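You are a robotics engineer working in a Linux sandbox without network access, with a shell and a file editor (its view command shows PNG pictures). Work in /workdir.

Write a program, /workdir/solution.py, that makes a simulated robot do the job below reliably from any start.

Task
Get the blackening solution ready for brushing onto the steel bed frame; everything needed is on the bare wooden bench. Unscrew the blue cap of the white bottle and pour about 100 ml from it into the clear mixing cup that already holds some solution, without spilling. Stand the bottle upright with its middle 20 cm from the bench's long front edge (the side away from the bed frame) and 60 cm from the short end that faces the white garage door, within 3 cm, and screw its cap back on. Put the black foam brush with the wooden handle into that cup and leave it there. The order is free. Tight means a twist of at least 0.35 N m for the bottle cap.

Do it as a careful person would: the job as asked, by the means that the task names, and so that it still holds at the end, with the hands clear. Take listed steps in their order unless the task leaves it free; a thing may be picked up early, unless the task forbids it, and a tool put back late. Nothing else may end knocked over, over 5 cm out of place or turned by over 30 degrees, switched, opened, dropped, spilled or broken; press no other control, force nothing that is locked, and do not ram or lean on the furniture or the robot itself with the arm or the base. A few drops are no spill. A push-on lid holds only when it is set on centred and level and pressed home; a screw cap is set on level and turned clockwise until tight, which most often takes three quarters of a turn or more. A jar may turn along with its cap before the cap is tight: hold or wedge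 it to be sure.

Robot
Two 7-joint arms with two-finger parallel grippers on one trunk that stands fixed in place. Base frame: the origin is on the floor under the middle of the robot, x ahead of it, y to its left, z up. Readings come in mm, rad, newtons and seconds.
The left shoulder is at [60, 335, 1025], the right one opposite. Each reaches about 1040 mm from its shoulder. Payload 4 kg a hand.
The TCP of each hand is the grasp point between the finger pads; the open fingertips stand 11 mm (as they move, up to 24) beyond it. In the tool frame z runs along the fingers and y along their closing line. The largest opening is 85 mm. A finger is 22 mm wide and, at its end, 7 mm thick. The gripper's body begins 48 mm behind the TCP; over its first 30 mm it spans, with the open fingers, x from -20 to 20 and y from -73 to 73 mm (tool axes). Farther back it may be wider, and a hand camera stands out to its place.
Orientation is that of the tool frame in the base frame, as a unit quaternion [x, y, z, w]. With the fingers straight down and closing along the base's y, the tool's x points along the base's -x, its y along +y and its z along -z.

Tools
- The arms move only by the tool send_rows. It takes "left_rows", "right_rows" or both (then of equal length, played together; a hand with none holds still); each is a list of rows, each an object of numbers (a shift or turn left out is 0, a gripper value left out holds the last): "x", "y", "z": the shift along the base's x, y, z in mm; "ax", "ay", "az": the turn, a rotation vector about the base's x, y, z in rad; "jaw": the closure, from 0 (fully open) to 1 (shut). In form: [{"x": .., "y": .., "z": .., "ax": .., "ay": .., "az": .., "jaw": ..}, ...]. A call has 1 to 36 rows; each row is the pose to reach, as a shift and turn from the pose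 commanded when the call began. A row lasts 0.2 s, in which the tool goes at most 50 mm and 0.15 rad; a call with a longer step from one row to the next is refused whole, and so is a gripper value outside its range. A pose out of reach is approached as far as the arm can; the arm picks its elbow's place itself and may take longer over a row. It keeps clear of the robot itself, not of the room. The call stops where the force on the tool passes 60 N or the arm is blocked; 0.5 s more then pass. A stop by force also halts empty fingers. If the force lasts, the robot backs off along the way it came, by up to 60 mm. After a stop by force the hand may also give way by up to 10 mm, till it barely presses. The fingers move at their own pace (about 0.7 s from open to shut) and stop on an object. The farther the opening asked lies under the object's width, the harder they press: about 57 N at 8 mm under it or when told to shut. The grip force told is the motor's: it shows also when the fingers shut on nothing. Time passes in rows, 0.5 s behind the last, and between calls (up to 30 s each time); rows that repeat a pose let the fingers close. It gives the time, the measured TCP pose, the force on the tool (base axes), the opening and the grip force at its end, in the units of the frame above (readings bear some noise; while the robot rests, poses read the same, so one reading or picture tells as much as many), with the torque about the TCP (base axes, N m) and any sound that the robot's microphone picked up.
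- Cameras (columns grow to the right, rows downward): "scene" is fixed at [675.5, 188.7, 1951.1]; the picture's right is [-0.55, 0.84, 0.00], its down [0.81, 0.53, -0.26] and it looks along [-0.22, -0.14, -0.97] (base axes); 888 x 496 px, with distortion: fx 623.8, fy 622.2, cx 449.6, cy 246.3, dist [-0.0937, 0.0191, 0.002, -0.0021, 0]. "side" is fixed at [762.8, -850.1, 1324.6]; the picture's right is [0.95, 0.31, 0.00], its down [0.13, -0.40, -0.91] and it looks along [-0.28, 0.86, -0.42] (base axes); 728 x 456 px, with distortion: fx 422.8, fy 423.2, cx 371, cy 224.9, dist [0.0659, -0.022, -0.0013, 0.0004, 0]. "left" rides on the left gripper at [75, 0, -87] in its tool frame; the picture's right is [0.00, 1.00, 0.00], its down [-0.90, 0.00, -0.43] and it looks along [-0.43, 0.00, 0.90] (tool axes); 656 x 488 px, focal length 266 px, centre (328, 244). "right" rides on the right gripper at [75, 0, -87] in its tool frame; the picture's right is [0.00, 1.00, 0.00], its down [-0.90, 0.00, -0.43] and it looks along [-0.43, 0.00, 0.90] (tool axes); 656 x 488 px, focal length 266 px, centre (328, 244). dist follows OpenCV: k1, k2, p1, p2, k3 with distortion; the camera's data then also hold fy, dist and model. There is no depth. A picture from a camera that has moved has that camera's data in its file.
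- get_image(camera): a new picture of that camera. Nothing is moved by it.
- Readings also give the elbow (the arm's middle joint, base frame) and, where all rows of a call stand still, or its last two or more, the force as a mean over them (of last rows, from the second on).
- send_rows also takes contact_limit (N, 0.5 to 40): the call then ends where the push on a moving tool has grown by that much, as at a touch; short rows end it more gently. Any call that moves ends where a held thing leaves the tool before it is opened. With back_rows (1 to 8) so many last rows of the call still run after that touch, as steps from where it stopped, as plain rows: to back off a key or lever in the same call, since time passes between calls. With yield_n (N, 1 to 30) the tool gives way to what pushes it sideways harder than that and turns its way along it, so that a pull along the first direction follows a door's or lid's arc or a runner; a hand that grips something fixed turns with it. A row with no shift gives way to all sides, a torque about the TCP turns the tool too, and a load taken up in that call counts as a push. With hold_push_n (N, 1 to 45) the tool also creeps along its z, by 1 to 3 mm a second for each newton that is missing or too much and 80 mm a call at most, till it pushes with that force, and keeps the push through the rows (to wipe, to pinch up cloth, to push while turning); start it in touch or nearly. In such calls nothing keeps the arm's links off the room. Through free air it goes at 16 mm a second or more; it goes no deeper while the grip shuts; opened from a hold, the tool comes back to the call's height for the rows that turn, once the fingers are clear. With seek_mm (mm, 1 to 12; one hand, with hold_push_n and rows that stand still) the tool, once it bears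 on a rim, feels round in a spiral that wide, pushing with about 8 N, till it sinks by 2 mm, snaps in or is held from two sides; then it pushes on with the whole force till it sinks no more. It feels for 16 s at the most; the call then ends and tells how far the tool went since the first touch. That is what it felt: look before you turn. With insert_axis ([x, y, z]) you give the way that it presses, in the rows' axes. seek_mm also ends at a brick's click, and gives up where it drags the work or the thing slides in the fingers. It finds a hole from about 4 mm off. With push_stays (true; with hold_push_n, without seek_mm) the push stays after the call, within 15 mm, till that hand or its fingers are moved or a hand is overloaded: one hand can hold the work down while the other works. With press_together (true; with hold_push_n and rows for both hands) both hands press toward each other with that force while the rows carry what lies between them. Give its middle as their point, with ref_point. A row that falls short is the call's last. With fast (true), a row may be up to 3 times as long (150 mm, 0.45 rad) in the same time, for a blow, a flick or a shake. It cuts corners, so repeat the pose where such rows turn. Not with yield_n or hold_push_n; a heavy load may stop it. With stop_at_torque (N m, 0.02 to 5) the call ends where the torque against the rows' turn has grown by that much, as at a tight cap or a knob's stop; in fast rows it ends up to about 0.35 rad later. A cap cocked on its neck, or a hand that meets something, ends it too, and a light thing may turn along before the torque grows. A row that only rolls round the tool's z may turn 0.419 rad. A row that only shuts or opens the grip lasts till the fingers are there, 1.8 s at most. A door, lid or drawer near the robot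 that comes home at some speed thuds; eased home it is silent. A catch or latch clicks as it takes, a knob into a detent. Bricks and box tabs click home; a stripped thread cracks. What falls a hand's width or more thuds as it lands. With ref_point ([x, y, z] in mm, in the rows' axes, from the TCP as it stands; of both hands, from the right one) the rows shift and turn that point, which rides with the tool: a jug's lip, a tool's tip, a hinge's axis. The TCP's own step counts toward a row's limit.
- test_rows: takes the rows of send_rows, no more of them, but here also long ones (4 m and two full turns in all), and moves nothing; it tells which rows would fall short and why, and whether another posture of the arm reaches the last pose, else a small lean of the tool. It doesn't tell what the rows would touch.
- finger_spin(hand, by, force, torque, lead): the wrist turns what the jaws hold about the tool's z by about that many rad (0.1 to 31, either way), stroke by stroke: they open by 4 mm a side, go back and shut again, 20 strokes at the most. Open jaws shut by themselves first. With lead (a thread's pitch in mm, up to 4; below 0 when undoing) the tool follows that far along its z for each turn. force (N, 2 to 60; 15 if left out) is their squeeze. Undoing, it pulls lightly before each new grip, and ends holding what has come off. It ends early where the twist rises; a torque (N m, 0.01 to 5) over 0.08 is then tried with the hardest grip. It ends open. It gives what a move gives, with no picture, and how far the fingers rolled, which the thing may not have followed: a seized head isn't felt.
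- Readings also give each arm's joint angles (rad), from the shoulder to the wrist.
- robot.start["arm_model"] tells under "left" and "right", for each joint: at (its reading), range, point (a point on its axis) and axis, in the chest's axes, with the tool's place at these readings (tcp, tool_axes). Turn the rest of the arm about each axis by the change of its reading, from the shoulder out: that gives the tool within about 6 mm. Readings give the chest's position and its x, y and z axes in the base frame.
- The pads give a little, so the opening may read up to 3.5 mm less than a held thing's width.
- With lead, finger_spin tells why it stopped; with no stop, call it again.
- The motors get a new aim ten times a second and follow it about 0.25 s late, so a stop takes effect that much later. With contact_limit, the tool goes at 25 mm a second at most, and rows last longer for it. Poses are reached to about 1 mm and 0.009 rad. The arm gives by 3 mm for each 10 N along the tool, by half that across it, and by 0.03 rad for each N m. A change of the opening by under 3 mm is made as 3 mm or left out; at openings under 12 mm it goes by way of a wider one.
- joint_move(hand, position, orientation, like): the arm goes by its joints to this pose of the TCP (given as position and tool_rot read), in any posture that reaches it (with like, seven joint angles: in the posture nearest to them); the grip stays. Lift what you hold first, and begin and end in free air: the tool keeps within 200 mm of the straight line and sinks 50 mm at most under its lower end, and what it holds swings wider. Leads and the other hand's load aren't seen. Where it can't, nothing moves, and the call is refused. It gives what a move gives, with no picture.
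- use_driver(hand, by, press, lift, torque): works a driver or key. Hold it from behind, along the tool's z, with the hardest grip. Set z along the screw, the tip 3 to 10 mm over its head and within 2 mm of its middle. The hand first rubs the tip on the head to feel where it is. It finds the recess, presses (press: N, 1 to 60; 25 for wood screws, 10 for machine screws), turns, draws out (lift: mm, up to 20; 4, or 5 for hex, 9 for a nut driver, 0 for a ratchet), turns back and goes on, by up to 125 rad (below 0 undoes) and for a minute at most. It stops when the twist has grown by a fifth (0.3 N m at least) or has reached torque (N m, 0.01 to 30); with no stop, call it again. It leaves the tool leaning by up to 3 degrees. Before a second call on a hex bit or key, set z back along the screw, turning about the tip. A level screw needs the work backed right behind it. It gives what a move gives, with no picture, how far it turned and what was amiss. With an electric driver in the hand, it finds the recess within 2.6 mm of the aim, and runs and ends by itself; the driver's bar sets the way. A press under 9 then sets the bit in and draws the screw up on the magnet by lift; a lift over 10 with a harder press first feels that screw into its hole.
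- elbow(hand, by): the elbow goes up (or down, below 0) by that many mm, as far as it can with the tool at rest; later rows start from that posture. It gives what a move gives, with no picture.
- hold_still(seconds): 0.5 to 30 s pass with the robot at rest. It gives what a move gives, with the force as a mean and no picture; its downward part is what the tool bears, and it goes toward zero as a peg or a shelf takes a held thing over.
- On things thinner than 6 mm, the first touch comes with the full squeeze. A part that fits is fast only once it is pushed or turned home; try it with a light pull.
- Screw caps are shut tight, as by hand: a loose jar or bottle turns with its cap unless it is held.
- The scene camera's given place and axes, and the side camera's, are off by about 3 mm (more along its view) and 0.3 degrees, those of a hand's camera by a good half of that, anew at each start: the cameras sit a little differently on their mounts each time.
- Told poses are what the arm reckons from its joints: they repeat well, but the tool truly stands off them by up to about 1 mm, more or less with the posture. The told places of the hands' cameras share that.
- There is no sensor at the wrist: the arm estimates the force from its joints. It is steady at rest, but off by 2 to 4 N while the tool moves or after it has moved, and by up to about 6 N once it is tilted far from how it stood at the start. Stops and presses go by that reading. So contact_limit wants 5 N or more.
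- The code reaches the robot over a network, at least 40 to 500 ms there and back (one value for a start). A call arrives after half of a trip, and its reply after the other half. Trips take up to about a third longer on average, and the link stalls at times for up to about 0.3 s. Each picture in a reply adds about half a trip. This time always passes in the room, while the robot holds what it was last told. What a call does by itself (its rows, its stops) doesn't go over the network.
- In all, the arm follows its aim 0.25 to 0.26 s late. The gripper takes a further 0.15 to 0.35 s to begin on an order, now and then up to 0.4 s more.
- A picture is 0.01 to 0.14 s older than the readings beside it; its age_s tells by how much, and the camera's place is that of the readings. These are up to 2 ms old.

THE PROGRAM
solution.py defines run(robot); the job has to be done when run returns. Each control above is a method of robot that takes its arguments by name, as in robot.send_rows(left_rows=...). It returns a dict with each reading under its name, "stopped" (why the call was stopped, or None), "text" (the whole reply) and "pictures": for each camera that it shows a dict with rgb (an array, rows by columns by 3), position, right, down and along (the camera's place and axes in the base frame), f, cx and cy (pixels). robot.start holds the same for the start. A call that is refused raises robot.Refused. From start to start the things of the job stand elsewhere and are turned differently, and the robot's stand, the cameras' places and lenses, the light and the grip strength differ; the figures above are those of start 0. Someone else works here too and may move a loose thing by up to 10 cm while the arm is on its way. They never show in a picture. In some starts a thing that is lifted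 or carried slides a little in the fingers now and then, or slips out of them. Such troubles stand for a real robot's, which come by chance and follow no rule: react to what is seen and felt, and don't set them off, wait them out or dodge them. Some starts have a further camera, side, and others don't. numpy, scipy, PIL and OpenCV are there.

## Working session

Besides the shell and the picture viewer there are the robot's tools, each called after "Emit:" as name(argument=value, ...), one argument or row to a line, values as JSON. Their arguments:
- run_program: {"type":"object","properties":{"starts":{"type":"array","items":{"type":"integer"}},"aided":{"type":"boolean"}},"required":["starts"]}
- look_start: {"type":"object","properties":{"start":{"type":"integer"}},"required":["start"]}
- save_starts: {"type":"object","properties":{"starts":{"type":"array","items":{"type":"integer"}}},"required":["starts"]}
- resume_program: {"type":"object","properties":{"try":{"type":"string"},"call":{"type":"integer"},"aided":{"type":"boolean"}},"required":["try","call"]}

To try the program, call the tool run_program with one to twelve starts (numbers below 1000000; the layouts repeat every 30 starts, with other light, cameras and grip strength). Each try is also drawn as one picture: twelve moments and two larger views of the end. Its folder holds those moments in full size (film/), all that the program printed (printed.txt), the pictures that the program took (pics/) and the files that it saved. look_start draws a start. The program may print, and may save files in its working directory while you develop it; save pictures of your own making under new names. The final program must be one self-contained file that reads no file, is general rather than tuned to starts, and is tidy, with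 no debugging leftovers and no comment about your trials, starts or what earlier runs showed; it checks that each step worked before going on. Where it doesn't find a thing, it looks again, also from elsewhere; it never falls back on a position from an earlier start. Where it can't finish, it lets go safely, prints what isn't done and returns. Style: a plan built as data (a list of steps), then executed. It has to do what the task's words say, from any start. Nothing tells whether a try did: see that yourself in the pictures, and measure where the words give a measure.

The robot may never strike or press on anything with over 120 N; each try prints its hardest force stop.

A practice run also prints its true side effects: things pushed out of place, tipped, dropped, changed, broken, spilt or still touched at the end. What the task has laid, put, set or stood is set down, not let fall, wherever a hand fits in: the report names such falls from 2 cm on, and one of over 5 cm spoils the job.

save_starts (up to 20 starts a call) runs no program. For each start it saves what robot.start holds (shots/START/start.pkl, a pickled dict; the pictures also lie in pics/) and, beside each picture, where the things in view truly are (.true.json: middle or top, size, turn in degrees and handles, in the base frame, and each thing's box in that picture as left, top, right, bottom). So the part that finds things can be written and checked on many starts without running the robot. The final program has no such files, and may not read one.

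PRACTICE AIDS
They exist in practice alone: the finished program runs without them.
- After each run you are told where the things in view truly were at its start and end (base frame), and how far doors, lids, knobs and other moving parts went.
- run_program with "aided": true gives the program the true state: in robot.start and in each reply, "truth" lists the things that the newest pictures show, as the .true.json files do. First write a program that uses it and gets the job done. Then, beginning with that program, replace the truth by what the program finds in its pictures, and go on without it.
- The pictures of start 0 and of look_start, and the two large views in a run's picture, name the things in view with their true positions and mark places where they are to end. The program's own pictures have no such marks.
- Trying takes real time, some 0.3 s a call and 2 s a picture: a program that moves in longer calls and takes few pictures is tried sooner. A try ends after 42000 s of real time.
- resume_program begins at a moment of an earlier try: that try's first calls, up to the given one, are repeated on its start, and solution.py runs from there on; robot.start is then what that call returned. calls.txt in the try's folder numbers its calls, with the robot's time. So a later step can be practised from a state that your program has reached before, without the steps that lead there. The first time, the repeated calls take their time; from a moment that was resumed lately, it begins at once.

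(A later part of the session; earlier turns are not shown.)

```bash
cd /workdir && cat src/a_head.py src/b_arm.py
```

```text
"""Gets the blackening solution ready: uncap the bottle, pour 100 ml, cap it, stand it in its place, put the brush in.

The left hand holds the bottle from the side. The right hand works the cap, watches the level in the cup with its
camera while the left one pours, and handles the brush. Lengths are in mm and angles in rad, in the base frame.
"""
from collections import namedtuple

import cv2
import numpy as np
from scipy import ndimage
from scipy.spatial.transform import Rotation

# What is asked.
POUR_ML = 100.0
GOAL_FROM_FRONT, GOAL_FROM_END = 200.0, 600.0
CAP_TWIST = 0.55

# The things. Outlines are (height, radius).
BENCH_TOP = 800.0
BOTTLE = np.array([(0, 36), (114, 36), (138, 27.5), (151, 13.4), (168, 13.4)])
BOTTLE_RADIUS, NECK_TOP, NECK_RADIUS = 36.0, 168.0, 13.4
CAP_TOP, CAP_HEIGHT, CAP_RADIUS = 171.0, 16.0, 16.5
CUP = np.array([(0, 38.5), (60, 43.5), (118, 49.0)])
RIM_HEIGHT, RIM_RADIUS = 123.0, 52.0
BRUSH_LENGTH, FOAM_LENGTH, FOAM_WIDTH, FOAM_HEIGHT, HANDLE_RADIUS = 175.0, 65.0, 50.0, 16.0, 5.5

UP = np.array([0.0, 0.0, 1.0])
rad = np.radians


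np.set_printoptions(precision=2, suppress=True, linewidth=170)  #dbg
def note(*a): print(*a, file=NOTES, flush=True)  #dbg
NOTES = open("notes.txt", "w")  #dbg
class Trouble(Exception):
    """A step did not work."""


class NoWay(Trouble):
    """The room, as far as it is known, leaves no way for a move."""


class Refusal(Trouble):
    """The robot has not taken a call."""


# ---------------------------------------------------------------- geometry

def norm(v):
    return np.linalg.norm(v, axis=-1)


def heading(yaw):
    yaw = np.asarray(yaw, float)
    return np.stack([np.cos(yaw), np.sin(yaw), np.zeros_like(yaw)], -1)


def wrap(angle):
    return (angle + np.pi) % (2 * np.pi) - np.pi


def turn(axis, angle):
    """Rotation matrices about unit axes; both arguments broadcast."""
    v = np.asarray(axis, float) * np.asarray(angle, float)[..., None]
    return Rotation.from_rotvec(v.reshape(-1, 3)).as_matrix().reshape(v.shape + (3,))


def turn_vector(R):
    return Rotation.from_matrix(R.reshape(-1, 3, 3)).as_rotvec().reshape(R.shape[:-1])


def apply(R, v):
    return (R @ np.asarray(v, float)[..., None])[..., 0]


def tool_axes(yaw, pitch, roll=0.0):
    """The tool pointing toward yaw, pitch below level; unrolled, its camera is on top."""
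    return turn(UP, yaw) @ turn((0, 1, 0), np.pi / 2 + np.asarray(pitch)) @ turn(UP, np.pi + np.asarray(roll))


def on_bench(xy, height=0.0):
    xy = np.asarray(xy, float)[..., :2]
    return np.concatenate([xy, np.zeros_like(xy[..., :1])], -1) + (BENCH_TOP + np.asarray(height))[..., None] * UP


def grid(*axes):
    """All combinations of the values, one flat array for each axis."""
    return [a.ravel() for a in np.meshgrid(*axes, indexing="ij")]


def place_balls(balls, p, R):
    """Balls (x, y, z, radius) of a body, with that body at the poses p, R."""
    centres = p[..., None, :] + balls[:, :3] @ np.swapaxes(R, -1, -2)
    return np.concatenate([centres, np.broadcast_to(balls[:, 3:], centres.shape[:-1] + (1,))], -1)


def rings(outline, foot, axes=np.eye(3)):
    """Points round a body with this outline."""
    circle = heading(rad(np.arange(0, 360, 22.5)))
    return foot + np.vstack([height * UP + radius * circle for height, radius in outline]) @ axes.T


def finger_reach(opening):
    """How far the fingertips stand beyond the TCP."""
    return np.sqrt(57.15 ** 2 - (opening / 2 - 5.2) ** 2) - 32.3


def hand_balls(opening, fingers=True):
    """The hand and wrist as balls in the tool frame."""
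    half, tip = opening / 2, finger_reach(opening)
    balls = [(0, 0, -70, 26), (0, 0, -104, 40), (0, 0, -140, 43), (80, 0, -101, 22), (-46, 0, -101, 24),
             (0, 0, -185, 48), (0, 0, -230, 48), (0, 0, -270, 50), (0, 0, -310, 58)]
    for s in (-1, 1):
        balls += [(64, 26 * s, -153, 24), (0, (half + 15) * s, tip - 56, 21), (0, (38 + 0.4 * half) * s, -76, 22)]
        if fingers:
            balls += [(0, (half + 4) * s, tip - 9, 12), (0, (half + 6) * s, tip - 29, 13)]
    return np.array(balls, float)


def hand_blocks(opening):
    """The parts of the hand that its own camera sees, as convex bodies in the tool frame."""
    half, tip = opening / 2, finger_reach(opening)
    blocks = [[(20, -45, -52), (20, 45, -52), (38, -45, -76), (38, 45, -76)]]
    for s in (-1, 1):
        blocks += [[(12, s * (half - 1), tip + 1), (12, s * (half + 8), tip + 1),
                    (12, s * (half - 1), tip - 38), (12, s * (half + 15), tip - 38)],
                   [(15, s * (half - 1), tip - 38), (15, s * (half + 30), tip - 44), (15, s * (half + 60), -76),
                    (20, s * (half - 2), tip - 50), (20, s * 8, -76)]]
    return [np.vstack([block, np.multiply(block, (-1, 1, 1))]) for block in blocks]


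class Arm:
    """One arm's kinematics, from the model that the robot tells."""

    def __init__(self, start, name):
        model = start["arm_model"][name]
        axes, chest = np.array(start["chest axes"]), np.array(start["chest position"])
        self.zero = np.array(model["at"])
        self.limit = np.array(model["range"])[:, 1]
        self.points = np.array(model["point"]) @ axes + chest
        self.axes = np.array(model["axis"]) @ axes
        self.axes /= norm(self.axes)[:, None]
        self.tcp = np.array(model["tcp"]) @ axes + chest
        self.tool = Rotation.from_matrix((np.array(model["tool_axes"]) @ axes).T).as_matrix()
        self.shoulder = np.append(self.points[0, :2], self.points[1, 2])
        links = np.diff([self.points[1], self.points[3], self.points[5], self.tcp], axis=0)
        self.lengths = norm(links)
        mast = [(-50, 0, z, 60) for z in range(850, 1700, 100)]
        self.stand = np.array(mast + [(self.shoulder[0], side * self.shoulder[1], z, 60) for side in (-1, 1) for z in (820, 900)])
        self.sense = np.ones(7)
        self.sense[::2] = np.sign(np.sum(self.axes[::2] * np.vstack([UP, links]), 1))

    def forward(self, q):
        """TCP, tool axes and elbow at these joint angles."""
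        R, shift = np.eye(3), np.zeros(3)
        for j in range(7):
            point = apply(R, self.points[j]) + shift
            if j == 3:
                elbow = point
            R = R @ turn(self.axes[j], q[..., j] - self.zero[j])
            shift = point - apply(R, self.points[j])
        return apply(R, self.tcp) + shift, R @ self.tool, elbow

    def solve(self, p, R):
        """Joint angles with the elbow up, the elbow, and the ease: how far (mm) the pose is from any limit."""
        upper, fore, tool = self.lengths
        span = p - tool * R[..., 2] - self.shoulder
        length = norm(span)
        q1 = np.arctan2(span[..., 1], span[..., 0])
        q4 = np.arccos(np.clip((length ** 2 - upper ** 2 - fore ** 2) / (2 * upper * fore), -1, 1))
        q2 = np.arctan2(norm(span[..., :2]), span[..., 2]) - np.arctan2(fore * np.sin(q4), upper + fore * np.cos(q4))
        M = np.swapaxes(turn(UP, q1) @ turn((0, 1, 0), q2 + q4), -1, -2) @ R @ turn(UP, np.pi)
        level = 1 - 2 * R[..., 2, 2] ** 2
        bend = np.where(M[..., 0, 2] < 0.9 * level * np.abs(M[..., 1, 2]), -1.0, 1.0)
        q5 = np.arctan2(bend * M[..., 1, 2], bend * M[..., 0, 2])
        q6 = bend * np.arccos(np.clip(M[..., 2, 2], -1, 1))
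        q7 = np.arctan2(bend * M[..., 2, 1], -bend * M[..., 2, 0])
        q = np.stack([q1, q2, np.zeros_like(q1), q4, q5, q6, q7], -1) * self.sense
        elbow = self.shoulder + upper * (np.sin(q2)[..., None] * heading(q1) + np.cos(q2)[..., None] * UP)
        ease = np.minimum(1.5 * (upper + fore - length), 150 * (self.limit - np.abs(q)).min(-1))
        return q, elbow, ease

    def balls(self, p, R, elbow, hand):
        """The hand's balls at these poses, with the forearm and the upper arm."""
        wrist = p - self.lengths[2] * R[..., 2]
        share = np.array([0.25, 0.5, 0.75, 1.0])[:, None]
        centres = np.concatenate([wrist[..., None, :] + share * (elbow - wrist)[..., None, :],
                                  elbow[..., None, :] + 0.8 * share * (self.shoulder - elbow)[..., None, :]], -2)
        links = np.concatenate([centres, np.full(centres.shape[:-1] + (1,), 60.0)], -1)
        return np.concatenate([place_balls(hand, p, R), links], -2)


class Bench:
    """The bench top: its front corner on the garage door's side, and the direction away from its front edge."""

    def __init__(self, corner, yaw):
        self.corner, self.yaw = np.asarray(corner, float), yaw
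        self.axes = np.array([heading(yaw)[:2], heading(yaw - np.pi / 2)[:2]])

    def point(self, from_front, from_end):
        return self.corner + np.stack([from_front, from_end], -1) @ self.axes

    def measure(self, xy):
        """Distances from the front edge and from the end."""
        return (np.asarray(xy)[..., :2] - self.corner) @ self.axes.T


class Room:
    """What the arms have to keep clear of: the bench, the clutter on it and the things of the job."""
    CELL, FIRST, SHAPE = 10.0, np.array([-100.0, -200.0, 0.0]), (75, 170, 50)

    def __init__(self, bench):
        self.bench = bench
        self.heights, self.distance = np.zeros(self.SHAPE[:2]), np.full(self.SHAPE, 1000.0)
        self.bottle = self.cup = self.brush = self.cap = None
        self.dipped = False

    def set_clutter(self, heights):
        """Low heights count as flat, since a flat thing hides as much wood as a low tent over it would."""
        self.heights = heights
        likely = np.interp(heights, (0, 20, 140, 200, 240), (0, 15, 25, 200, 240))
        free = np.arange(self.SHAPE[2]) * self.CELL >= likely[..., None]
        if not free.all():
            self.distance = ndimage.distance_transform_edt(free) * self.CELL - self.CELL / 2

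    def cells(self):
        """The bench points that the clutter's heights belong to."""
        index = np.indices(self.SHAPE[:2]) * self.CELL
        return self.bench.point(index[0] + self.FIRST[0], index[1] + self.FIRST[1])

    def posts(self, skip):
        """The things of the job as upright cylinders (x, y, radius, height)."""
        posts = []
        if self.bottle is not None and "bottle" not in skip:
            posts += [(*self.bottle, BOTTLE_RADIUS, 140), (*self.bottle, CAP_RADIUS, CAP_TOP)]
        if self.cup is not None and "cup" not in skip:
            posts += [(*self.cup, RIM_RADIUS + 2, RIM_HEIGHT + 2)]
            if self.dipped:
                posts += [(*self.cup, RIM_RADIUS + 25, BRUSH_LENGTH + 15)]
        if self.cap is not None and "cap" not in skip:
            posts += [(*self.cap, CAP_RADIUS, CAP_HEIGHT)]
        if self.brush is not None and "brush" not in skip:
            for along, radius in ((-78, 10), (-58, 10), (-38, 10), (-18, 10), (2, 10), (42, 31), (68, 31)):
                posts += [(*(self.brush[:2] + along * heading(self.brush[2])[:2]), radius, FOAM_HEIGHT)]
        return posts

    def clearance(self, balls, skip=()):
        """The least gap between each set of balls and the room, leaving out what skip names."""
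        flat, height = self.bench.measure(balls), balls[..., 2] - BENCH_TOP
        index = (np.concatenate([flat, height[..., None]], -1) - self.FIRST) / self.CELL
        gap = ndimage.map_coordinates(self.distance, np.moveaxis(index, -1, 0), order=1, mode="nearest")
        if "bench" not in skip:
            gap = np.minimum(gap, height)
        for x, y, radius, top in self.posts(skip):
            side, above = norm(balls[..., :2] - (x, y)) - radius, height - top
            outside = np.hypot(np.maximum(side, 0), np.maximum(above, 0))
            gap = np.minimum(gap, outside + np.minimum(np.maximum(side, above), 0))
        return (gap - balls[..., 3]).min(-1)


def gap_between(balls, others):
    """The least gap between each set of balls and one other set."""
    x, y, z, radius = np.ascontiguousarray(np.moveaxis(balls, -1, 0), np.float32)
    gap = np.full(x.shape, np.inf, np.float32)
    for ox, oy, oz, other_radius in np.asarray(others, np.float32):
        np.minimum(gap, np.sqrt((x - ox) ** 2 + (y - oy) ** 2 + (z - oz) ** 2) - other_radius, out=gap)
    return (gap - radius).min(-1)
```

```bash
cd /workdir && cat src/c_view.py src/e_hand.py
```

```text
# ---------------------------------------------------------------- seeing

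CLIPPED = 249


def ramp(value, low, high):
    return np.clip((value - low) / (high - low), 0, 1)


class View:
    """One picture with its camera, leaving out what the convex bodies in_front hide.

    Colours are scaled so that the bench's wood always looks the same.
    """
    WOOD = np.array([205.0, 176.0, 134.0])

    def __init__(self, picture, in_front=()):
        self.origin = np.array(picture["position"], float)
        self.axes = np.array([picture["right"], picture["down"], picture["along"]], float)
        self.focal = np.array([picture["f"], picture.get("fy", picture["f"])], float)
        self.centre = np.array([picture["cx"], picture["cy"]], float) - 0.5
        self.lens = np.array(picture.get("dist", np.zeros(5)), float)
        rgb = cv2.GaussianBlur(np.asarray(picture["rgb"], np.float32), (0, 0), 0.7)
        self.size = np.array(rgb.shape[1::-1])
        clipped = rgb.max(2) > CLIPPED
        rgb = rgb * self.balance(rgb)
        self.light = light = rgb.mean(2)
        self.warmth = warmth = (rgb[..., 0] - rgb[..., 2]) / (rgb.sum(2) + 30)
        self.wood = np.maximum(ramp(warmth, 0.085, 0.11) * ramp(warmth, 0.21, 0.18) * ramp(light, 100, 130), clipped)
        self.white = ramp(warmth, 0.105, 0.08) * ramp(warmth, -0.02, 0.005) * ramp(light, 90, 135)
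        self.blue = ramp(warmth, 0.005, -0.035)
        self.cool = ramp(warmth, 0.09, 0.05) * ramp(light, 200, 170)
        self.dark = ramp(light, 100, 75) * ramp(warmth, -0.05, -0.02)
        self.tone = np.log(light + 15)
        self.slopes = np.dstack([cv2.Sobel(channel, cv2.CV_32F, dx, 1 - dx, scale=1 / 8)
                                 for dx in (1, 0) for channel in (self.tone, 4 * cv2.GaussianBlur(warmth, (0, 0), 1))])
        self.open = np.zeros(light.shape, np.float32)
        self.open[1:-1, 1:-1] = 1
        for points in in_front:
            pixels = self.project(points)
            pixels = pixels[pixels[:, 0] > -999]
            if len(pixels) > 2:
                cv2.fillConvexPoly(self.open, cv2.convexHull(np.round(pixels).astype(np.int32)), 0)

    def balance(self, rgb):
        """Channel gains, from the warmest of the pixels that look at bench height in front of the robot."""
        v, u = np.mgrid[0:self.size[1]:4, 0:self.size[0]:4].reshape(2, -1)
        rays = np.c_[(np.c_[u, v] - self.centre) / self.focal, np.ones(len(u))] @ self.axes
        hits = self.origin + rays * (BENCH_TOP - self.origin[2]) / np.minimum(rays[:, 2:], -1e-3)
        ahead = np.all((hits[:, :2] > (430, -800)) & (hits[:, :2] < (1300, 600)), 1)
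        colours = rgb[v, u][ahead]
        if len(colours) < 100:
            return np.float32(1)
        colours = colours[colours[:, 0] >= 0.65 * np.percentile(colours[:, 0], 95)]
        if np.sum(colours.max(1) <= CLIPPED) >= 30:
            colours = colours[colours.max(1) <= CLIPPED]
        excess = colours[:, 0] - colours[:, 2]
        top = np.percentile(excess, 95)
        return (self.WOOD / np.maximum(np.median(colours[excess >= top - 0.25 * abs(top)], 0), 40)).astype(np.float32)

    def project(self, points):
        """Pixels of points; those behind the camera or far outside its view come out as -1000."""
        c = (np.asarray(points) - self.origin) @ self.axes.T
        x, y = np.moveaxis(c[..., :2] / np.maximum(c[..., 2:], 1e-3), -1, 0)
        r2 = np.minimum(x * x + y * y, 9.0)
        k1, k2, p1, p2, k3 = self.lens
        gain = 1 + r2 * (k1 + r2 * (k2 + r2 * k3))
        bent = np.stack([x * gain + 2 * p1 * x * y + p2 * (r2 + 2 * x * x),
                         y * gain + 2 * p2 * x * y + p1 * (r2 + 2 * y * y)], -1)
        return np.where((r2 < 3.5)[..., None], bent * self.focal + self.centre, -1000.0)

    def inside(self, pixels):
        return self.at(self.open, pixels) > 0.99

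    @staticmethod
    def at(image, pixels):
        """The image's values at the pixels, 0 outside it."""
        flat = np.asarray(pixels, np.float32).reshape(-1, 2)
        rows = np.concatenate([flat, np.zeros((1024 - len(flat) % 1024, 2), np.float32)]).reshape(-1, 1024, 2)
        values = cv2.remap(image, rows, None, cv2.INTER_LINEAR).reshape((-1,) + image.shape[2:])
        return values[:len(flat)].reshape(pixels.shape[:-1] + image.shape[2:])

    def sample(self, image, points):
        return self.at(image, self.project(points))

    def grain(self, point):
        """The size of a pixel at that point."""
        return norm(point - self.origin) / self.focal[0]

    def across(self, points, along):
        """Pixels of points on a curve, and the unit normals of its image."""
        pixels = self.project(points)
        tangent = self.project(points + 0.5 * along) - pixels
        return pixels, tangent[..., ::-1] * (1, -1) / (norm(tangent)[..., None] + 1e-9)

    def contrast(self, pixels, normal):
        """How fast the colour changes at the pixels, along the normals."""
        slopes = self.at(self.slopes, pixels)
        return norm(slopes[..., :2] * normal[..., :1] + slopes[..., 2:] * normal[..., 1:])

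    def edge(self, curve, faint=0.05):
        """How well (0 to 1) the picture shows an edge along a curve, by the part of it that lies in view."""
        points, along, real = curve
        pixels, normal = self.across(points, along)
        strength = self.contrast(pixels, normal)
        return self.mean(strength / (strength + faint), real & self.inside(pixels))

    def band(self, curve, half_width):
        """How well the picture shows edges on both sides of a curve."""
        points, along, real = curve
        pixels, normal = self.across(points, along)
        aside = normal * (half_width / self.grain(points))[..., None]
        strength = np.sqrt(self.contrast(pixels + aside, normal) * self.contrast(pixels - aside, normal))
        return self.mean(strength / (strength + 0.1), real & self.inside(pixels + aside) & self.inside(pixels - aside))

    def ridge(self, curve, half_width):
        """How well the picture shows a bright line along a curve."""
        points, along, real = curve
        pixels, normal = self.across(points, along)
        aside = normal * np.maximum(1.0 + half_width / self.grain(points), 2.0)[..., None]
        rise = self.at(self.tone, pixels) - (self.at(self.tone, pixels + aside) + self.at(self.tone, pixels - aside)) / 2
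        return self.mean(rise / (np.abs(rise) + 0.15), real & self.inside(pixels + aside) & self.inside(pixels - aside))

    def share(self, image, points):
        """The mean of an image over the points that lie in view."""
        pixels = self.project(points)
        return self.mean(self.at(image, pixels), self.inside(pixels), 0.9)

    @staticmethod
    def mean(values, valid, least=0.6):
        return (values * valid).sum(-1) / np.maximum(valid.sum(-1), least * valid.shape[-1])


class Round:
    """Round bodies (a foot point and an axis each) as a camera sees them; angle 0 faces the camera."""

    def __init__(self, view, foot, axis=UP):
        self.foot, self.axis = foot[..., None, :], np.broadcast_to(axis, foot.shape)[..., None, :]
        to_camera = view.origin - self.foot
        self.camera_height = np.sum(to_camera * self.axis, -1)
        flat = to_camera - self.camera_height[..., None] * self.axis
        self.camera_radius = norm(flat) + 1e-6
        self.front = flat / self.camera_radius[..., None]
        self.side = np.cross(self.axis, self.front)

    def spoke(self, angle):
        return np.cos(angle)[..., None] * self.front + np.sin(angle)[..., None] * self.side

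    def points(self, height, radius, angle):
        height, radius = np.asarray(height, float), np.asarray(radius, float)
        return self.foot + height[..., None] * self.axis + radius[..., None] * self.spoke(angle)

    def hoop(self, height, radius, first=-180, last=180, count=24):
        """A curve round the body between two angles in degrees."""
        angle = rad(first + (np.arange(count) + 0.5) * (last - first) / count)
        return self.points(height, radius, angle), self.spoke(angle + np.pi / 2), True

    def flanks(self, outline, heights):
        """The two curves along which the body stands out against what is behind it."""
        height, hand = grid(heights, (-1, 1))
        radius = np.interp(height, *outline.T)
        slope = (np.interp(height + 0.1, *outline.T) - radius) / 0.1
        cosine = (radius - slope * (height - self.camera_height)) / self.camera_radius
        angle = hand * np.arccos(np.clip(cosine, -1, 1))
        return self.points(height, radius, angle), self.axis + slope[:, None] * self.spoke(angle), np.abs(cosine) < 0.95


def best_of(score, poses):
    values = np.concatenate([score(poses[i:i + 4000]) for i in range(0, len(poses), 4000)])
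    return poses[np.argmax(values)], values.max()


def polish(score, pose, steps, rounds=4):
    """Climbs to the best score near a pose on ever finer grids."""
    pattern = np.stack(grid(*[np.linspace(-1, 1, 7)] * len(pose)), -1)
    for k in range(rounds):
        pose, value = best_of(score, pose + pattern * np.asarray(steps) * 0.45 ** k)
    return pose, value


# ---------------------------------------------------------------- moving

FULL_OPENING = 85.0
NO_BALLS = np.zeros((0, 4))


def strain(margin, least, ample):
    """The cost of a margin: 0 where it is ample, 1 at the least that will do, endless below that."""
    return np.where(margin < least, np.inf, (np.maximum(ample - margin, 0) / (ample - least)) ** 2)


def listed(values):
    return [float(v) for v in values]


class Link:
    """The robot with its newest readings."""

    def __init__(self, robot):
        self.robot, self.readings = robot, robot.start

    def call(self, control, **arguments):
        try:
            reply = getattr(self.robot, control)(**arguments)
        except self.robot.Refused as refusal:
            raise Refusal(f"{control} was refused: {refusal}")
        if "left_position" in reply:
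            self.readings = reply
        return reply

    def picture(self, camera):
        return self.call("get_image", camera=camera)["pictures"][camera]


class Hand:
    """One hand with its arm. Its load is what it holds, as balls in the tool frame."""

    def __init__(self, link, name):
        self.link, self.name, self.arm = link, name, Arm(link.robot.start, name)
        self.room, self.other, self.load = None, None, NO_BALLS

    def read(self, key):
        return np.array(self.link.readings[f"{self.name}_{key}"], float)

    @property
    def p(self):
        return self.read("position")

    @property
    def R(self):
        return Rotation.from_quat(self.read("tool_rot")).as_matrix()

    @property
    def width(self):
        return float(self.read("grip_width"))

    @property
    def body(self):
        return np.vstack([hand_balls(self.width), self.load])

    @property
    def balls(self):
        return self.arm.balls(self.p, self.R, self.read("elbow"), self.body)

    def view(self, *in_front):
        picture = self.link.picture(self.name)
        return View(picture, [self.p + block @ self.R.T for block in hand_blocks(self.width)] + list(in_front))

    def gap(self, p, R, elbow, body, skip, others):
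        balls = self.arm.balls(p, R, elbow, body)
        return np.minimum(self.room.clearance(balls, skip), gap_between(balls, others))

    def cost(self, p, R, body, skip=(), others=NO_BALLS, least=6.0, ample=45.0):
        """The cost of each path, a row of poses: how near it comes to the arm's limits and to what is in the way."""
        R = np.broadcast_to(R, p.shape + (3,))
        q, elbow, ease = self.arm.solve(p, R)
        cost = strain(ease.min(-1), 8, 60)
        cost[np.abs(np.diff(q, axis=-2)).max((-1, -2), initial=0) > 1.3] = np.inf
        for batch in np.array_split(np.flatnonzero(np.isfinite(cost)), 1 + ease.size // 5000):
            cost[batch] += strain(self.gap(p[batch], R[batch], elbow[batch], body, skip, others).min(-1), least, ample)
        return cost

    def send(self, rows, **options):
        return self.link.call("send_rows", **{f"{self.name}_rows": rows}, **options)

    def rows(self, p, R):
        moves = np.c_[p - self.p, turn_vector(R @ self.R.T)]
        return [dict(zip(("x", "y", "z", "ax", "ay", "az"), listed(move))) for move in moves]

    def follow(self, p, R, step=35.0, swing=0.12, **options):
        """Goes through the poses, at most step and swing a row. Tells whether it was stopped on the way."""
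        p = np.vstack([self.p, p])
        R = np.concatenate([[self.R], np.broadcast_to(R, (len(p) - 1, 3, 3))])
        shifts, turns = np.diff(p, axis=0), turn_vector(R[1:] @ np.swapaxes(R[:-1], 1, 2))
        marks = np.append(0, np.cumsum(np.maximum(norm(shifts) / step, norm(turns) / swing) + 1e-6))
        count = int(np.ceil(marks[-1]))
        index = np.interp(np.append(np.arange(count) + 0.5, count) / count * marks[-1], marks, np.arange(len(p)))
        k = np.minimum(index.astype(int), len(shifts) - 1)
        p, R = p[k] + (index - k)[:, None] * shifts[k], turn(turns[k], index - k) @ R[k]
        for part in np.array_split(np.arange(len(p)), 1 + len(p) // 22):
            stopped = self.send(self.rows(p[part], R[part]), **options)["stopped"]
            if stopped:
                note(self.name, "stopped:", stopped, self.p, self.read("force"))  #dbg
                return stopped
        return None

    def go(self, p, R=None, **pace):
        """Goes through the poses and makes sure that it has arrived."""
        p = np.reshape(p, (-1, 3))
        R = np.broadcast_to(self.R if R is None else R, p.shape + (3,))
        stopped = self.follow(p, R, **pace)
        if stopped or norm(self.p - p[-1]) > 8 or norm(turn_vector(R[-1] @ self.R.T)) > 0.06:
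            note(self.name, "short", self.p, p[-1], self.read("joint angles"), self.link.readings["text"][-300:])  #dbg
            raise Trouble(f"the {self.name} hand did not get there ({stopped or 'out of reach'})")

    def touch(self, p, force=7.0, step=2.0):
        """Creeps straight toward p. Tells whether it has met something."""
        return bool(self.follow([p], self.R, step=step, contact_limit=force))

    def grip(self, opening):
        """Asks for that opening and waits for the fingers."""
        self.send([{"jaw": float(np.clip(1 - opening / FULL_OPENING, 0, 1))}] * 3)

    def roll(self, angle):
        """Turns about the tool's z."""
        count = int(np.ceil(abs(angle) / 0.35))
        turns = np.outer(np.arange(1, count + 1) / count * angle, self.R[:, 2])
        if self.send([dict(zip(("ax", "ay", "az"), listed(v))) for v in turns])["stopped"]:
            raise Trouble(f"the {self.name} hand could not roll")

    def plan_travel(self, p, R):
        """The cheapest way to the pose: straight up, by the joints through some postures, straight down.

        A load is kept low and over the bench's bare front part.
        """
        q, body = self.read("joint angles"), self.body
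        others = np.vstack([self.other.balls, self.arm.stand])
        heights = np.array([0.0, 50, 110, 180, 260])

        def column(p, R):
            path = p + heights[:, None, None] * np.linspace(0, 1, 6)[:, None] * UP
            R = np.broadcast_to(R, path.shape + (3,))
            angles, elbow, ease = self.arm.solve(path, R)
            gap = self.gap(path, R, elbow, body, (), others)
            fine = (ease.min(1) >= min(ease[0, 0], 8) - 1) & (gap.min(1) >= min(gap[0, 0], 15) - 4)
            fine &= np.abs(np.diff(angles, axis=1)).max((1, 2)) < 0.6
            return angles[:, -1], np.flatnonzero(fine)

        def best_way(i, j, postures):
            legs = np.diff(postures, axis=1)
            paths = postures[:, :-1, None] + np.linspace(0, 1, 24)[:, None] * legs[:, :, None]
            tcp, axes, elbow = self.arm.forward(paths)
            gap = self.gap(tcp, axes, elbow, body, (), others).min((1, 2))
            cost = (2 * strain(gap, 15, 65) + (heights[i] + heights[j]) / 800 + np.abs(legs).max(-1).sum(-1) / 12
                    + norm(np.diff(tcp, axis=2)).sum((1, 2)) / 2500)
            if len(self.load):
                astray = ramp(np.abs(self.room.bench.measure(tcp)[..., 0] - 170), 80, 200)
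                cost += 1.5 * astray.mean((1, 2)) + (tcp[..., 2].max((1, 2)) - max(p[2], self.p[2])) / 250
            k = np.argmin(cost)
            return cost[k], heights[i[k]], heights[j[k]], postures[k, 1:]

        tops, rises = column(self.p, self.R)
        overs, lifts = column(p, R)
        tops += q - tops[0]
        i, j = grid(rises, lifts)
        best = best_way(i, j, np.stack([tops[i], overs[j]], 1))
        random = np.random.default_rng(0)
        for spread in (0.6, 1.0, 1.4):
            if best[0] < 1.2:
                break
            i, j = random.choice(rises, 250), random.choice(lifts, 250)
            via = tops[i] + random.uniform(0.1, 0.9, (250, 7)) * (overs[j] - tops[i])
            via += spread * random.normal(0, (0.3, 0.3, 0.2, 0.3, 0.4, 0.4, 0.4), (250, 7))
            via = np.clip(via, 0.2 - self.arm.limit, self.arm.limit - 0.2)
            via[:, 3] = np.maximum(via[:, 3], 0.4)
            best = min(best, best_way(i, j, np.stack([tops[i], via, overs[j]], 1)), key=lambda way: way[0])
        return best

    def travel(self, p, R):
        """Goes to the pose through free air, into the posture with the elbow up."""
        cost, rise, lift, postures = self.plan_travel(p, R)
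        note(self.name, "travel", p, "cost %.2f" % cost, rise, lift, len(postures), postures[-1])  #dbg
        if not np.isfinite(cost):
            raise NoWay(f"there is no free way for the {self.name} hand")
        if rise:
            self.go(self.p + rise * UP)
        stops = [self.read("joint angles")]
        for posture in postures:
            legs = 1 + int(np.max(np.abs(posture - stops[-1]) / (1.3, 1.3, 1.3, 1.3, 1.6, 1.6, 3.2)))
            stops += list(np.linspace(stops[-1], posture, legs + 1)[1:])
        poses = [self.arm.forward(stop)[:2] for stop in stops[1:-1]] + [(p + lift * UP, R)]
        for posture, pose in zip(stops[1:], poses):
            self.swing(posture, *pose)
        if lift or norm(self.p - p) > 3:
            self.go(p, R)

    def swing(self, posture, p, R):
        """Goes by the joints to the posture or, where the robot won't, by rows along the same way."""
        try:
            stopped = self.link.call("joint_move", hand=self.name, position=listed(p), like=listed(posture),
                                     orientation=listed(Rotation.from_matrix(R).as_quat()))["stopped"]
        except Refusal:
            note("joint_move refused", self.read("joint angles"), posture)  #dbg
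            stopped = self.follow(*self.arm.forward(np.linspace(self.read("joint angles"), posture, 12)[1:])[:2])
        if np.abs(self.read("joint angles") - posture).max() > 0.15: note("posture off", self.read("joint angles"), posture)  #dbg
        if stopped or norm(self.p - p) > 25:
            note("swing stopped", stopped, self.p, p)  #dbg
            raise Trouble(f"the {self.name} arm was stopped on its way ({stopped or 'out of reach'})")

    def upright(self, p, wrist=None):
        """The tool's axes for pointing straight down at p, with the last joint at that angle or about as it is."""
        if wrist is None:
            wrist = np.clip(self.read("joint angles")[6], -2.4, 2.4)
        R = tool_axes(rad(np.arange(0, 360, 2.0)), np.pi / 2)
        return R[np.argmin(np.abs(self.arm.solve(np.tile(p, (len(R), 1)), R)[0][:, 6] - wrist))]

    def park(self):
        """Goes out of the way of the other arm and of the scene camera."""
        rest = self.arm.shoulder + (305, np.sign(self.arm.shoulder[1]) * 215, 130)
        if norm(self.p - rest) > 60:
            self.travel(rest, self.upright(rest))
```

```bash
cd /workdir && cat src/d_find.py
```

```text
def most_agreeing(values, width):
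    """Which of the values lie in the fullest window of that width."""
    order = np.sort(values)
    first = order[np.argmax(np.searchsorted(order, order + width) - np.arange(len(order)))]
    return (values >= first) & (values <= first + width)


def find_bench(views):
    """The bench by its front edge and its left end, or None where the views don't show both."""
    step = 3.0
    cells = np.stack(np.meshgrid(np.arange(250, 1100, step), np.arange(-1000, 1100, step), indexing="ij"), -1)
    fronts, ends = [np.zeros((0, 2))], [np.zeros((0, 2))]
    for view in views:
        pixels = view.project(on_bench(cells))
        seen = view.inside(pixels)
        parts, count = ndimage.label(ndimage.binary_opening(view.at(view.wood, pixels) > 0.5, iterations=3))
        if count == 0:
            continue
        top = parts == 1 + np.argmax(np.bincount(parts.ravel())[1:])
        j = np.flatnonzero(top.any(0))
        i = top.argmax(0)[j]
        fronts.append(cells[i, j][(i > 4) & seen[i - 4, j]] - (step / 2, 0))
        i = np.flatnonzero(top.any(1))
        j = top.shape[1] - 1 - top[:, ::-1].argmax(1)[i]
        ends.append(cells[i, j][seen[i, np.minimum(j + 6, top.shape[1] - 1)]] + (0, step / 2))
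    fronts, ends = np.vstack(fronts), np.vstack(ends)
    if len(fronts) < 150 or len(ends) < 30:
        return None
    yaw = max(rad(np.arange(-25, 25, 0.25)), key=lambda a: most_agreeing(fronts @ heading(a)[:2], 12).sum())
    fronts = fronts[most_agreeing(fronts @ heading(yaw)[:2], 16)]
    yaw = -np.arctan(np.polyfit(fronts[:, 1], fronts[:, 0], 1)[0])
    back, left = heading(yaw)[:2], heading(yaw + np.pi / 2)[:2]
    front = np.mean(fronts @ back)
    ends = ends[(ends @ back < front + 300) & (ends @ left > np.percentile(fronts @ left, 99) - 30)] @ left
    if len(ends) < 25 or most_agreeing(ends, 16).sum() < 25:
        return None
    return Bench(front * back + ends[most_agreeing(ends, 16)].mean() * left, yaw)


def find_clutter(views, room):
    """How high other things than those of the job may stand on each bench cell; the first view is from above."""
    cells = room.cells()
    bare = np.any([view.sample(view.wood, on_bench(cells)) >= 0.5 for view in views], 0)
    hull = cv2.convexHull(np.argwhere(ndimage.binary_opening(bare, iterations=2))[:, ::-1].astype(np.int32))
    covered = ndimage.binary_erosion(cv2.fillConvexPoly(np.zeros(bare.shape, np.uint8), hull, 1))
    covered &= np.all(room.bench.measure(cells) > 15, -1)
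    eye = views[0].origin
    for x, y, radius, top in room.posts(()):
        for height in np.linspace(0, top, 6):
            behind = eye[:2] + ((x, y) - eye[:2]) * (eye[2] - BENCH_TOP) / (eye[2] - BENCH_TOP - height)
            covered &= norm(cells - behind) > 1.15 * radius + 12
    return carve(views, room, 240.0 * covered)


def carve(views, room, heights):
    """The heights, cut down to where one of the views sees bare wood through them."""
    cells, carved, covered = room.cells(), np.zeros(heights.shape), heights > 0
    for level in np.arange(0, heights.max(), 20.0):
        for view in views:
            covered[covered] = view.sample(view.wood, on_bench(cells[covered], level)) < 0.5
        covered = ndimage.binary_opening(covered & (heights > level), np.ones((2, 2)))
        carved[covered] = level + 20
    return carved


CAP = np.array([(0, CAP_RADIUS), (CAP_HEIGHT, CAP_RADIUS)])
HANDLE = np.array([(0, HANDLE_RADIUS), (BRUSH_LENGTH, HANDLE_RADIUS)])


def cap_score(view, foot, axis=UP):
    """How well the blue cap fits, with the middle of its lower edge at each foot."""
    cap = Round(view, foot, axis)
    from_above = ramp(np.abs(cap.camera_height - CAP_HEIGHT / 2) / cap.camera_radius, 0.3, 0.8)[..., 0]
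    angle = rad(np.arange(-150, 181, 30.0))
    blue = (from_above * view.share(view.blue, cap.points(CAP_HEIGHT, 11, angle))
            + (1 - from_above) * view.share(view.blue, cap.points(8, CAP_RADIUS, angle / 3.5)))
    edges = (2 * view.edge(cap.hoop(CAP_HEIGHT, CAP_RADIUS, 100, 260, 12)) * from_above
             + 2 * view.edge(cap.flanks(CAP, np.arange(2.0, 15, 3))) * (1 - from_above)
             + view.edge(cap.hoop(0, CAP_RADIUS, -75, 75, 12)))
    return (0.25 + 0.75 * blue) * edges / 3


def held_cap_score(view, foot, axis):
    """How well the cap fits, for the camera of the hand that holds it."""
    cap = Round(view, foot, axis)
    blue = view.share(view.blue, cap.points(CAP_HEIGHT, 13, rad(np.arange(0, 360, 30.0))))
    top, skirt = cap.hoop(CAP_HEIGHT, CAP_RADIUS - 0.5, count=36), cap.hoop(0, CAP_RADIUS - 0.5, -55, 55, 12)
    return (0.5 + 0.5 * blue) * (2 * view.edge(top, 0.1) + view.edge(skirt, 0.1)) / 3


def worn_cap_score(view, foot):
    """How well the upright cap fits, for the camera of the hand that holds the bottle."""
    cap = Round(view, foot)
    blue = view.share(view.blue, cap.points(CAP_HEIGHT / 2, CAP_RADIUS, rad(np.arange(-50, 51, 10.0))))
    edges = (view.edge(cap.hoop(0, CAP_RADIUS, -65, 65, 20), 0.15) + view.edge(cap.flanks(CAP, np.arange(2, 15, 1.5)), 0.15)
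             + 0.5 * view.edge(cap.hoop(CAP_HEIGHT, CAP_RADIUS - 0.5, 100, 260, 12), 0.15))
    return (0.25 + 0.75 * blue) * edges / 2.5


def body_score(view, foot, axis=UP, lowest=10):
    """How well the bottle's white body fits, with the middle of its bottom at each foot."""
    body = Round(view, foot, axis)
    height, angle = grid((128, 136, 143), rad(np.arange(-60, 61, 30.0)))
    from_above = ramp((body.camera_height - 120) / body.camera_radius, 1.5, 3)[..., 0]
    angle = angle * (1 + from_above[..., None])
    white = view.share(view.white, body.points(height, np.interp(height, *BOTTLE.T), angle))
    edges = (view.edge(body.hoop(120, BOTTLE_RADIUS, 70, 290, 16)) * from_above
             + view.edge(body.flanks(BOTTLE, np.linspace(lowest, 153, 18))) * (1 - from_above))
    return (0.2 + 0.8 * white ** 2) * edges


def held_score(view, foot, axis):
    """How well the bottle's shoulder and top fit, with or without the cap, for the camera of the hand that holds it."""
    body = Round(view, foot, axis)
    mouth = body.hoop(NECK_TOP, NECK_RADIUS - 0.6)
    neck = (0.5 * view.ridge(mouth, 0.6) + 0.35 * view.edge(mouth)
            + 0.4 * view.edge(body.flanks(BOTTLE, np.linspace(154, 166, 5))))
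    top = np.maximum(neck, cap_score(view, foot + (CAP_TOP - CAP_HEIGHT) * axis, axis))
    return 0.55 * view.edge(body.flanks(BOTTLE, np.linspace(96, 153, 26))) + 0.45 * top


def wears_cap(view, foot, axis):
    """Whether the top of the bottle's neck is much darker than its shoulder."""
    body, angles = Round(view, foot, axis), rad(np.arange(-30, 31, 10.0))
    neck, shoulder = (view.sample(view.light, body.points(height, np.interp(height, *BOTTLE.T), angles)).mean()
                      for height in (NECK_TOP - 4, 140))
    return neck < 0.55 * shoulder


def mouth_score(view, xy):
    """How well the standing bottle's open mouth fits each place, seen from above."""
    neck = Round(view, on_bench(xy))
    dark = view.share(view.dark, neck.points(NECK_TOP, 0.6 * NECK_RADIUS, rad(np.arange(0, 360, 30.0))))
    return (0.25 + 0.75 * dark) * view.edge(neck.hoop(NECK_TOP, NECK_RADIUS - 1.2))


def top_score(view, xy):
    """How well the cap on the standing bottle fits each place."""
    return cap_score(view, on_bench(xy, CAP_TOP - CAP_HEIGHT))


def loose_cap_score(view, xy):
    return cap_score(view, on_bench(xy))


def bottle_score(view, xy):
    return np.sqrt(body_score(view, on_bench(xy)) * top_score(view, xy))


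def open_bottle_score(view, xy):
    from_above = view.origin[2] > BENCH_TOP + NECK_TOP + 80
    body = body_score(view, on_bench(xy))
    return np.sqrt(body * mouth_score(view, xy)) if from_above else body


def cup_score(view, xy):
    cup = Round(view, on_bench(xy))
    height, angle = grid((40, 70, 100), rad(np.arange(-40, 41, 20.0)))
    inside = cup.points(height, 0.8 * np.interp(height, *CUP.T), angle)
    cool = view.share(view.cool, inside)
    from_side = ramp(cup.camera_radius / cup.camera_height, 0.5, 1.2)[..., 0]
    rim = view.ridge(cup.hoop(RIM_HEIGHT, RIM_RADIUS, count=36), 3.0)
    wall = view.edge(cup.flanks(CUP, np.arange(10.0, 115, 8))) + 0.5 * view.edge(cup.hoop(0, CUP[0, 1], -60, 60, 10))
    return (0.25 + 0.75 * cool) * (rim * (1 - 0.6 * from_side) + 0.5 * wall * from_side)


def rim_score(view, xy):
    """How well the cup fits each place, for a camera that looks into it from nearby."""
    cup = Round(view, on_bench(xy))
    height, angle = grid((60, 80, 100), rad(np.arange(140, 221, 20.0)))
    wall = 1 - view.share(view.wood, cup.points(height, np.interp(height, *CUP.T), angle))
    rim = cup.hoop(RIM_HEIGHT, RIM_RADIUS, count=36)
    return wall * (0.7 * view.band(rim, 2.0) + 0.35 * view.ridge(rim, 3.0)
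                   + 0.2 * view.edge(cup.flanks(CUP, np.arange(10.0, 60, 5))))


def foam_score(view, xy):
    """How much a dark patch of the foam's size stands alone on the wood at each place."""
    ring = heading(rad(np.arange(0, 360, 30.0)))
    centre = on_bench(xy, FOAM_HEIGHT / 2)[..., None, :]
    return view.share(view.dark, centre + np.vstack([3 * ring[::3], 19 * ring])) * view.share(view.wood, centre + 56 * ring)


class Lying:
    """Lying brushes, each as (x, y, direction of the foam), x and y being its middle."""
    TIP, ROOT, HALF = BRUSH_LENGTH / 2, BRUSH_LENGTH / 2 - FOAM_LENGTH, FOAM_WIDTH / 2

    def __init__(self, poses):
        self.middle = poses[..., None, :2]
        self.along, self.aside = heading(poses[..., 2:]), heading(poses[..., 2:] + np.pi / 2)

    def points(self, along, aside=(0,), height=FOAM_HEIGHT / 2):
        along, aside = grid(along, aside)
        return on_bench(self.middle, height) + along[:, None] * self.along + aside[:, None] * self.aside

    def lengthwise(self, *place):
        return self.points(*place), self.along, True

    def crosswise(self, *place):
        return self.points(*place), self.aside, True


def brush_score(view, poses):
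    """How well the whole brush fits each pose."""
    brush = Lying(poses)
    tip, root, half = brush.TIP, brush.ROOT, brush.HALF
    foam = np.linspace(root + 6, tip - 6, 5)
    dark = view.share(view.dark, brush.points(foam, np.linspace(5 - half, half - 5, 5), 12))
    sides = view.edge(brush.lengthwise(foam, (-half, half), 10))
    ends = view.edge(brush.crosswise((root, tip), (5 - half, 13 - half, half - 13, half - 5)))
    axis = brush.lengthwise(np.linspace(6 - tip, root - 8, 12))
    handle = view.ridge(axis, 1.3 * HANDLE_RADIUS) * view.share(view.wood, axis[0])
    return dark ** 2 * (0.25 * sides + 0.15 * ends + 0.8 * handle)


def handle_score(view, poses):
    """How well the handle with its free end fits each pose, for a camera close by."""
    brush = Lying(poses)
    last, rest, beyond = (view.band(brush.lengthwise(np.linspace(*stretch, 8) - brush.TIP), HANDLE_RADIUS)
                          for stretch in ((2, 16), (22, 85), (-18, -4)))
    return np.sqrt(rest * np.maximum(last - 0.7 * beyond, 0))


def near_brush_score(view, poses):
    """How well the handle and the foam's root fit each pose, for a camera close by."""
    brush = Lying(poses)
    root, aside = brush.ROOT, (-20, -12, 12, 20)
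    dark = view.share(view.dark, brush.points((root + 3, root + 9), aside, 12))
    bare = 1 - view.share(view.dark, brush.points((root - 14, root - 20), aside))
    sides = view.edge(brush.lengthwise((root + 4, root + 10), (-brush.HALF, brush.HALF), 12))
    end = view.edge(brush.crosswise((root,), aside, 1))
    return dark * bare * (0.15 * sides + 0.3 * end + handle_score(view, poses))


def dipped_score(view, cup):
    """How well the picture shows the brush's handle leaning out of the cup, whichever way."""
    yaw, lean = grid(rad(np.arange(0, 360, 3.0)), rad(np.arange(10, 46, 7.0)))
    along = (np.sin(lean)[:, None] * heading(yaw) + np.cos(lean)[:, None] * UP)[:, None]
    points = on_bench(cup, RIM_HEIGHT) + (RIM_RADIUS - 8) * heading(yaw)[:, None] + np.arange(-40, 1, 5.0)[:, None] * along
    return np.max(view.ridge((points, along, True), 1.3 * HANDLE_RADIUS) * view.share(view.wood, points))


def places(room, near, radius, step):
    """A grid of bench points round a place, or over the front part of the bench where there is none."""
    if near is None:
        return room.bench.point(*grid(np.arange(0, 420, step), np.arange(0, 1400, step)))
    offsets = np.arange(-radius, radius + step, step)
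    return np.stack(grid(offsets, offsets), -1) + near[:2]


def find_round(score, view, room, near=None, radius=0):
    """The best place for a round thing, and its score."""
    middle = room.bench.point(150, 600) if near is None else near
    step = np.clip(2.2 * view.grain(on_bench(middle, 100)), 1.0, 4.0)
    xy, _ = best_of(lambda p: score(view, p), places(room, near, radius, step))
    return polish(lambda p: score(view, p), xy, (2 * step, 2 * step))


def find_brush(view, room, near=None, radius=0):
    """The best pose for the brush, and its score."""
    spots = places(room, near, radius + BRUSH_LENGTH / 2, 5.0)
    values = foam_score(view, spots)
    step = np.clip(2.0 * view.grain(on_bench(spots[np.argmax(values)])), 1.5, 3.0)
    dx, dy, yaw = grid(np.arange(-9, 9.1, step), np.arange(-9, 9.1, step), rad(np.arange(0, 360, 3.0)))
    offsets = np.c_[np.c_[dx, dy] - (BRUSH_LENGTH - FOAM_LENGTH) / 2 * heading(yaw)[:, :2], yaw]
    found = [] if near is None else [polish(lambda p: brush_score(view, p), near, (14, 14, 0.15), 5)]
    for _ in range(4):
        spot = spots[np.argmax(values)]
        pose, _ = best_of(lambda p: brush_score(view, p), np.append(spot, 0) + offsets)
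        found.append(polish(lambda p: brush_score(view, p), pose, (4, 4, 0.06)))
        values[norm(spots - spot) < 35] = 0
        if values.max() < 0.2:
            break
    return max(found, key=lambda f: f[1])


def find_near(score, pose, *offsets):
    """The best pose on a grid of offsets from a pose, polished, and its score."""
    pose, _ = best_of(score, pose + np.stack(grid(*offsets), -1))
    return polish(score, pose, [1.2 * (axis[1] - axis[0]) for axis in offsets], 3)


def find_within(score, low, high, steps):
    """The best pose between two bounds, by ever closer samples round the best ones so far, and its score."""
    random = np.random.default_rng(0)
    poses = random.uniform(low, high, (8000, len(low)))
    values = score(poses)
    for k in range(6):
        best = np.argsort(values)[-(200 >> k):]
        near = random.choice(poses[best], 2000) + random.normal(0, np.multiply(steps, 0.7 ** k), (2000, len(low)))
        poses, values = np.vstack([poses[best], near]), np.append(values[best], score(near))
    return poses[np.argmax(values)], values.max()


def find_level(view, cup):
    """The height at which the liquid meets the cup's far wall, seen over the rim, and how clear (0 to 1) that is."""
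    heights, angles = np.arange(8, 95, 0.25), rad(np.arange(100, 261, 2.5))
    wall = Round(view, on_bench(cup))
    points = wall.points(heights[:, None], np.interp(heights, *CUP.T)[:, None] - 1, angles)
    pixels, normal = view.across(points, wall.spoke(angles + np.pi / 2))
    share = (BENCH_TOP + RIM_HEIGHT - points[..., 2:]) / (view.origin[2] - points[..., 2:])
    seen = view.inside(pixels) & (norm((points + share * (view.origin - points))[..., :2] - cup) < RIM_RADIUS - 7)
    strength = view.contrast(pixels, normal)
    profile = view.mean(strength / (strength + 0.15), seen, 0.2)
    k = np.argmax(profile)
    near = slice(max(k - 16, 0), k + 17)
    weights = np.maximum(profile[near] - 0.7 * profile[k], 1e-9)
    return np.sum(heights[near] * weights) / weights.sum(), profile[k] - np.median(profile)


def cup_volume(level):
    """The millilitres in the cup at that level."""
    heights = np.linspace(0, level, 50)
    return np.pi * np.mean(np.interp(heights, *CUP.T) ** 2) * level / 1000


def retained(tilt):
    """The millilitres that the bottle can hold at that tilt."""
    heights = np.arange(1.5, NECK_TOP, 1.0)
    radii = np.interp(heights, *BOTTLE.T) - 1
    chord = np.clip(((NECK_TOP - heights) / np.tan(tilt) - (NECK_RADIUS - 1)) / radii, -1, 1)
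    return np.sum(radii ** 2 * (np.pi - np.arccos(chord) + chord * np.sqrt(1 - chord ** 2))) / 1000


def tilt_for(millilitres):
    """The tilt at which the bottle holds just so much."""
    tilts = rad(np.arange(112, 39, -1.0))
    return np.interp(millilitres, [retained(tilt) for tilt in tilts], tilts)
```

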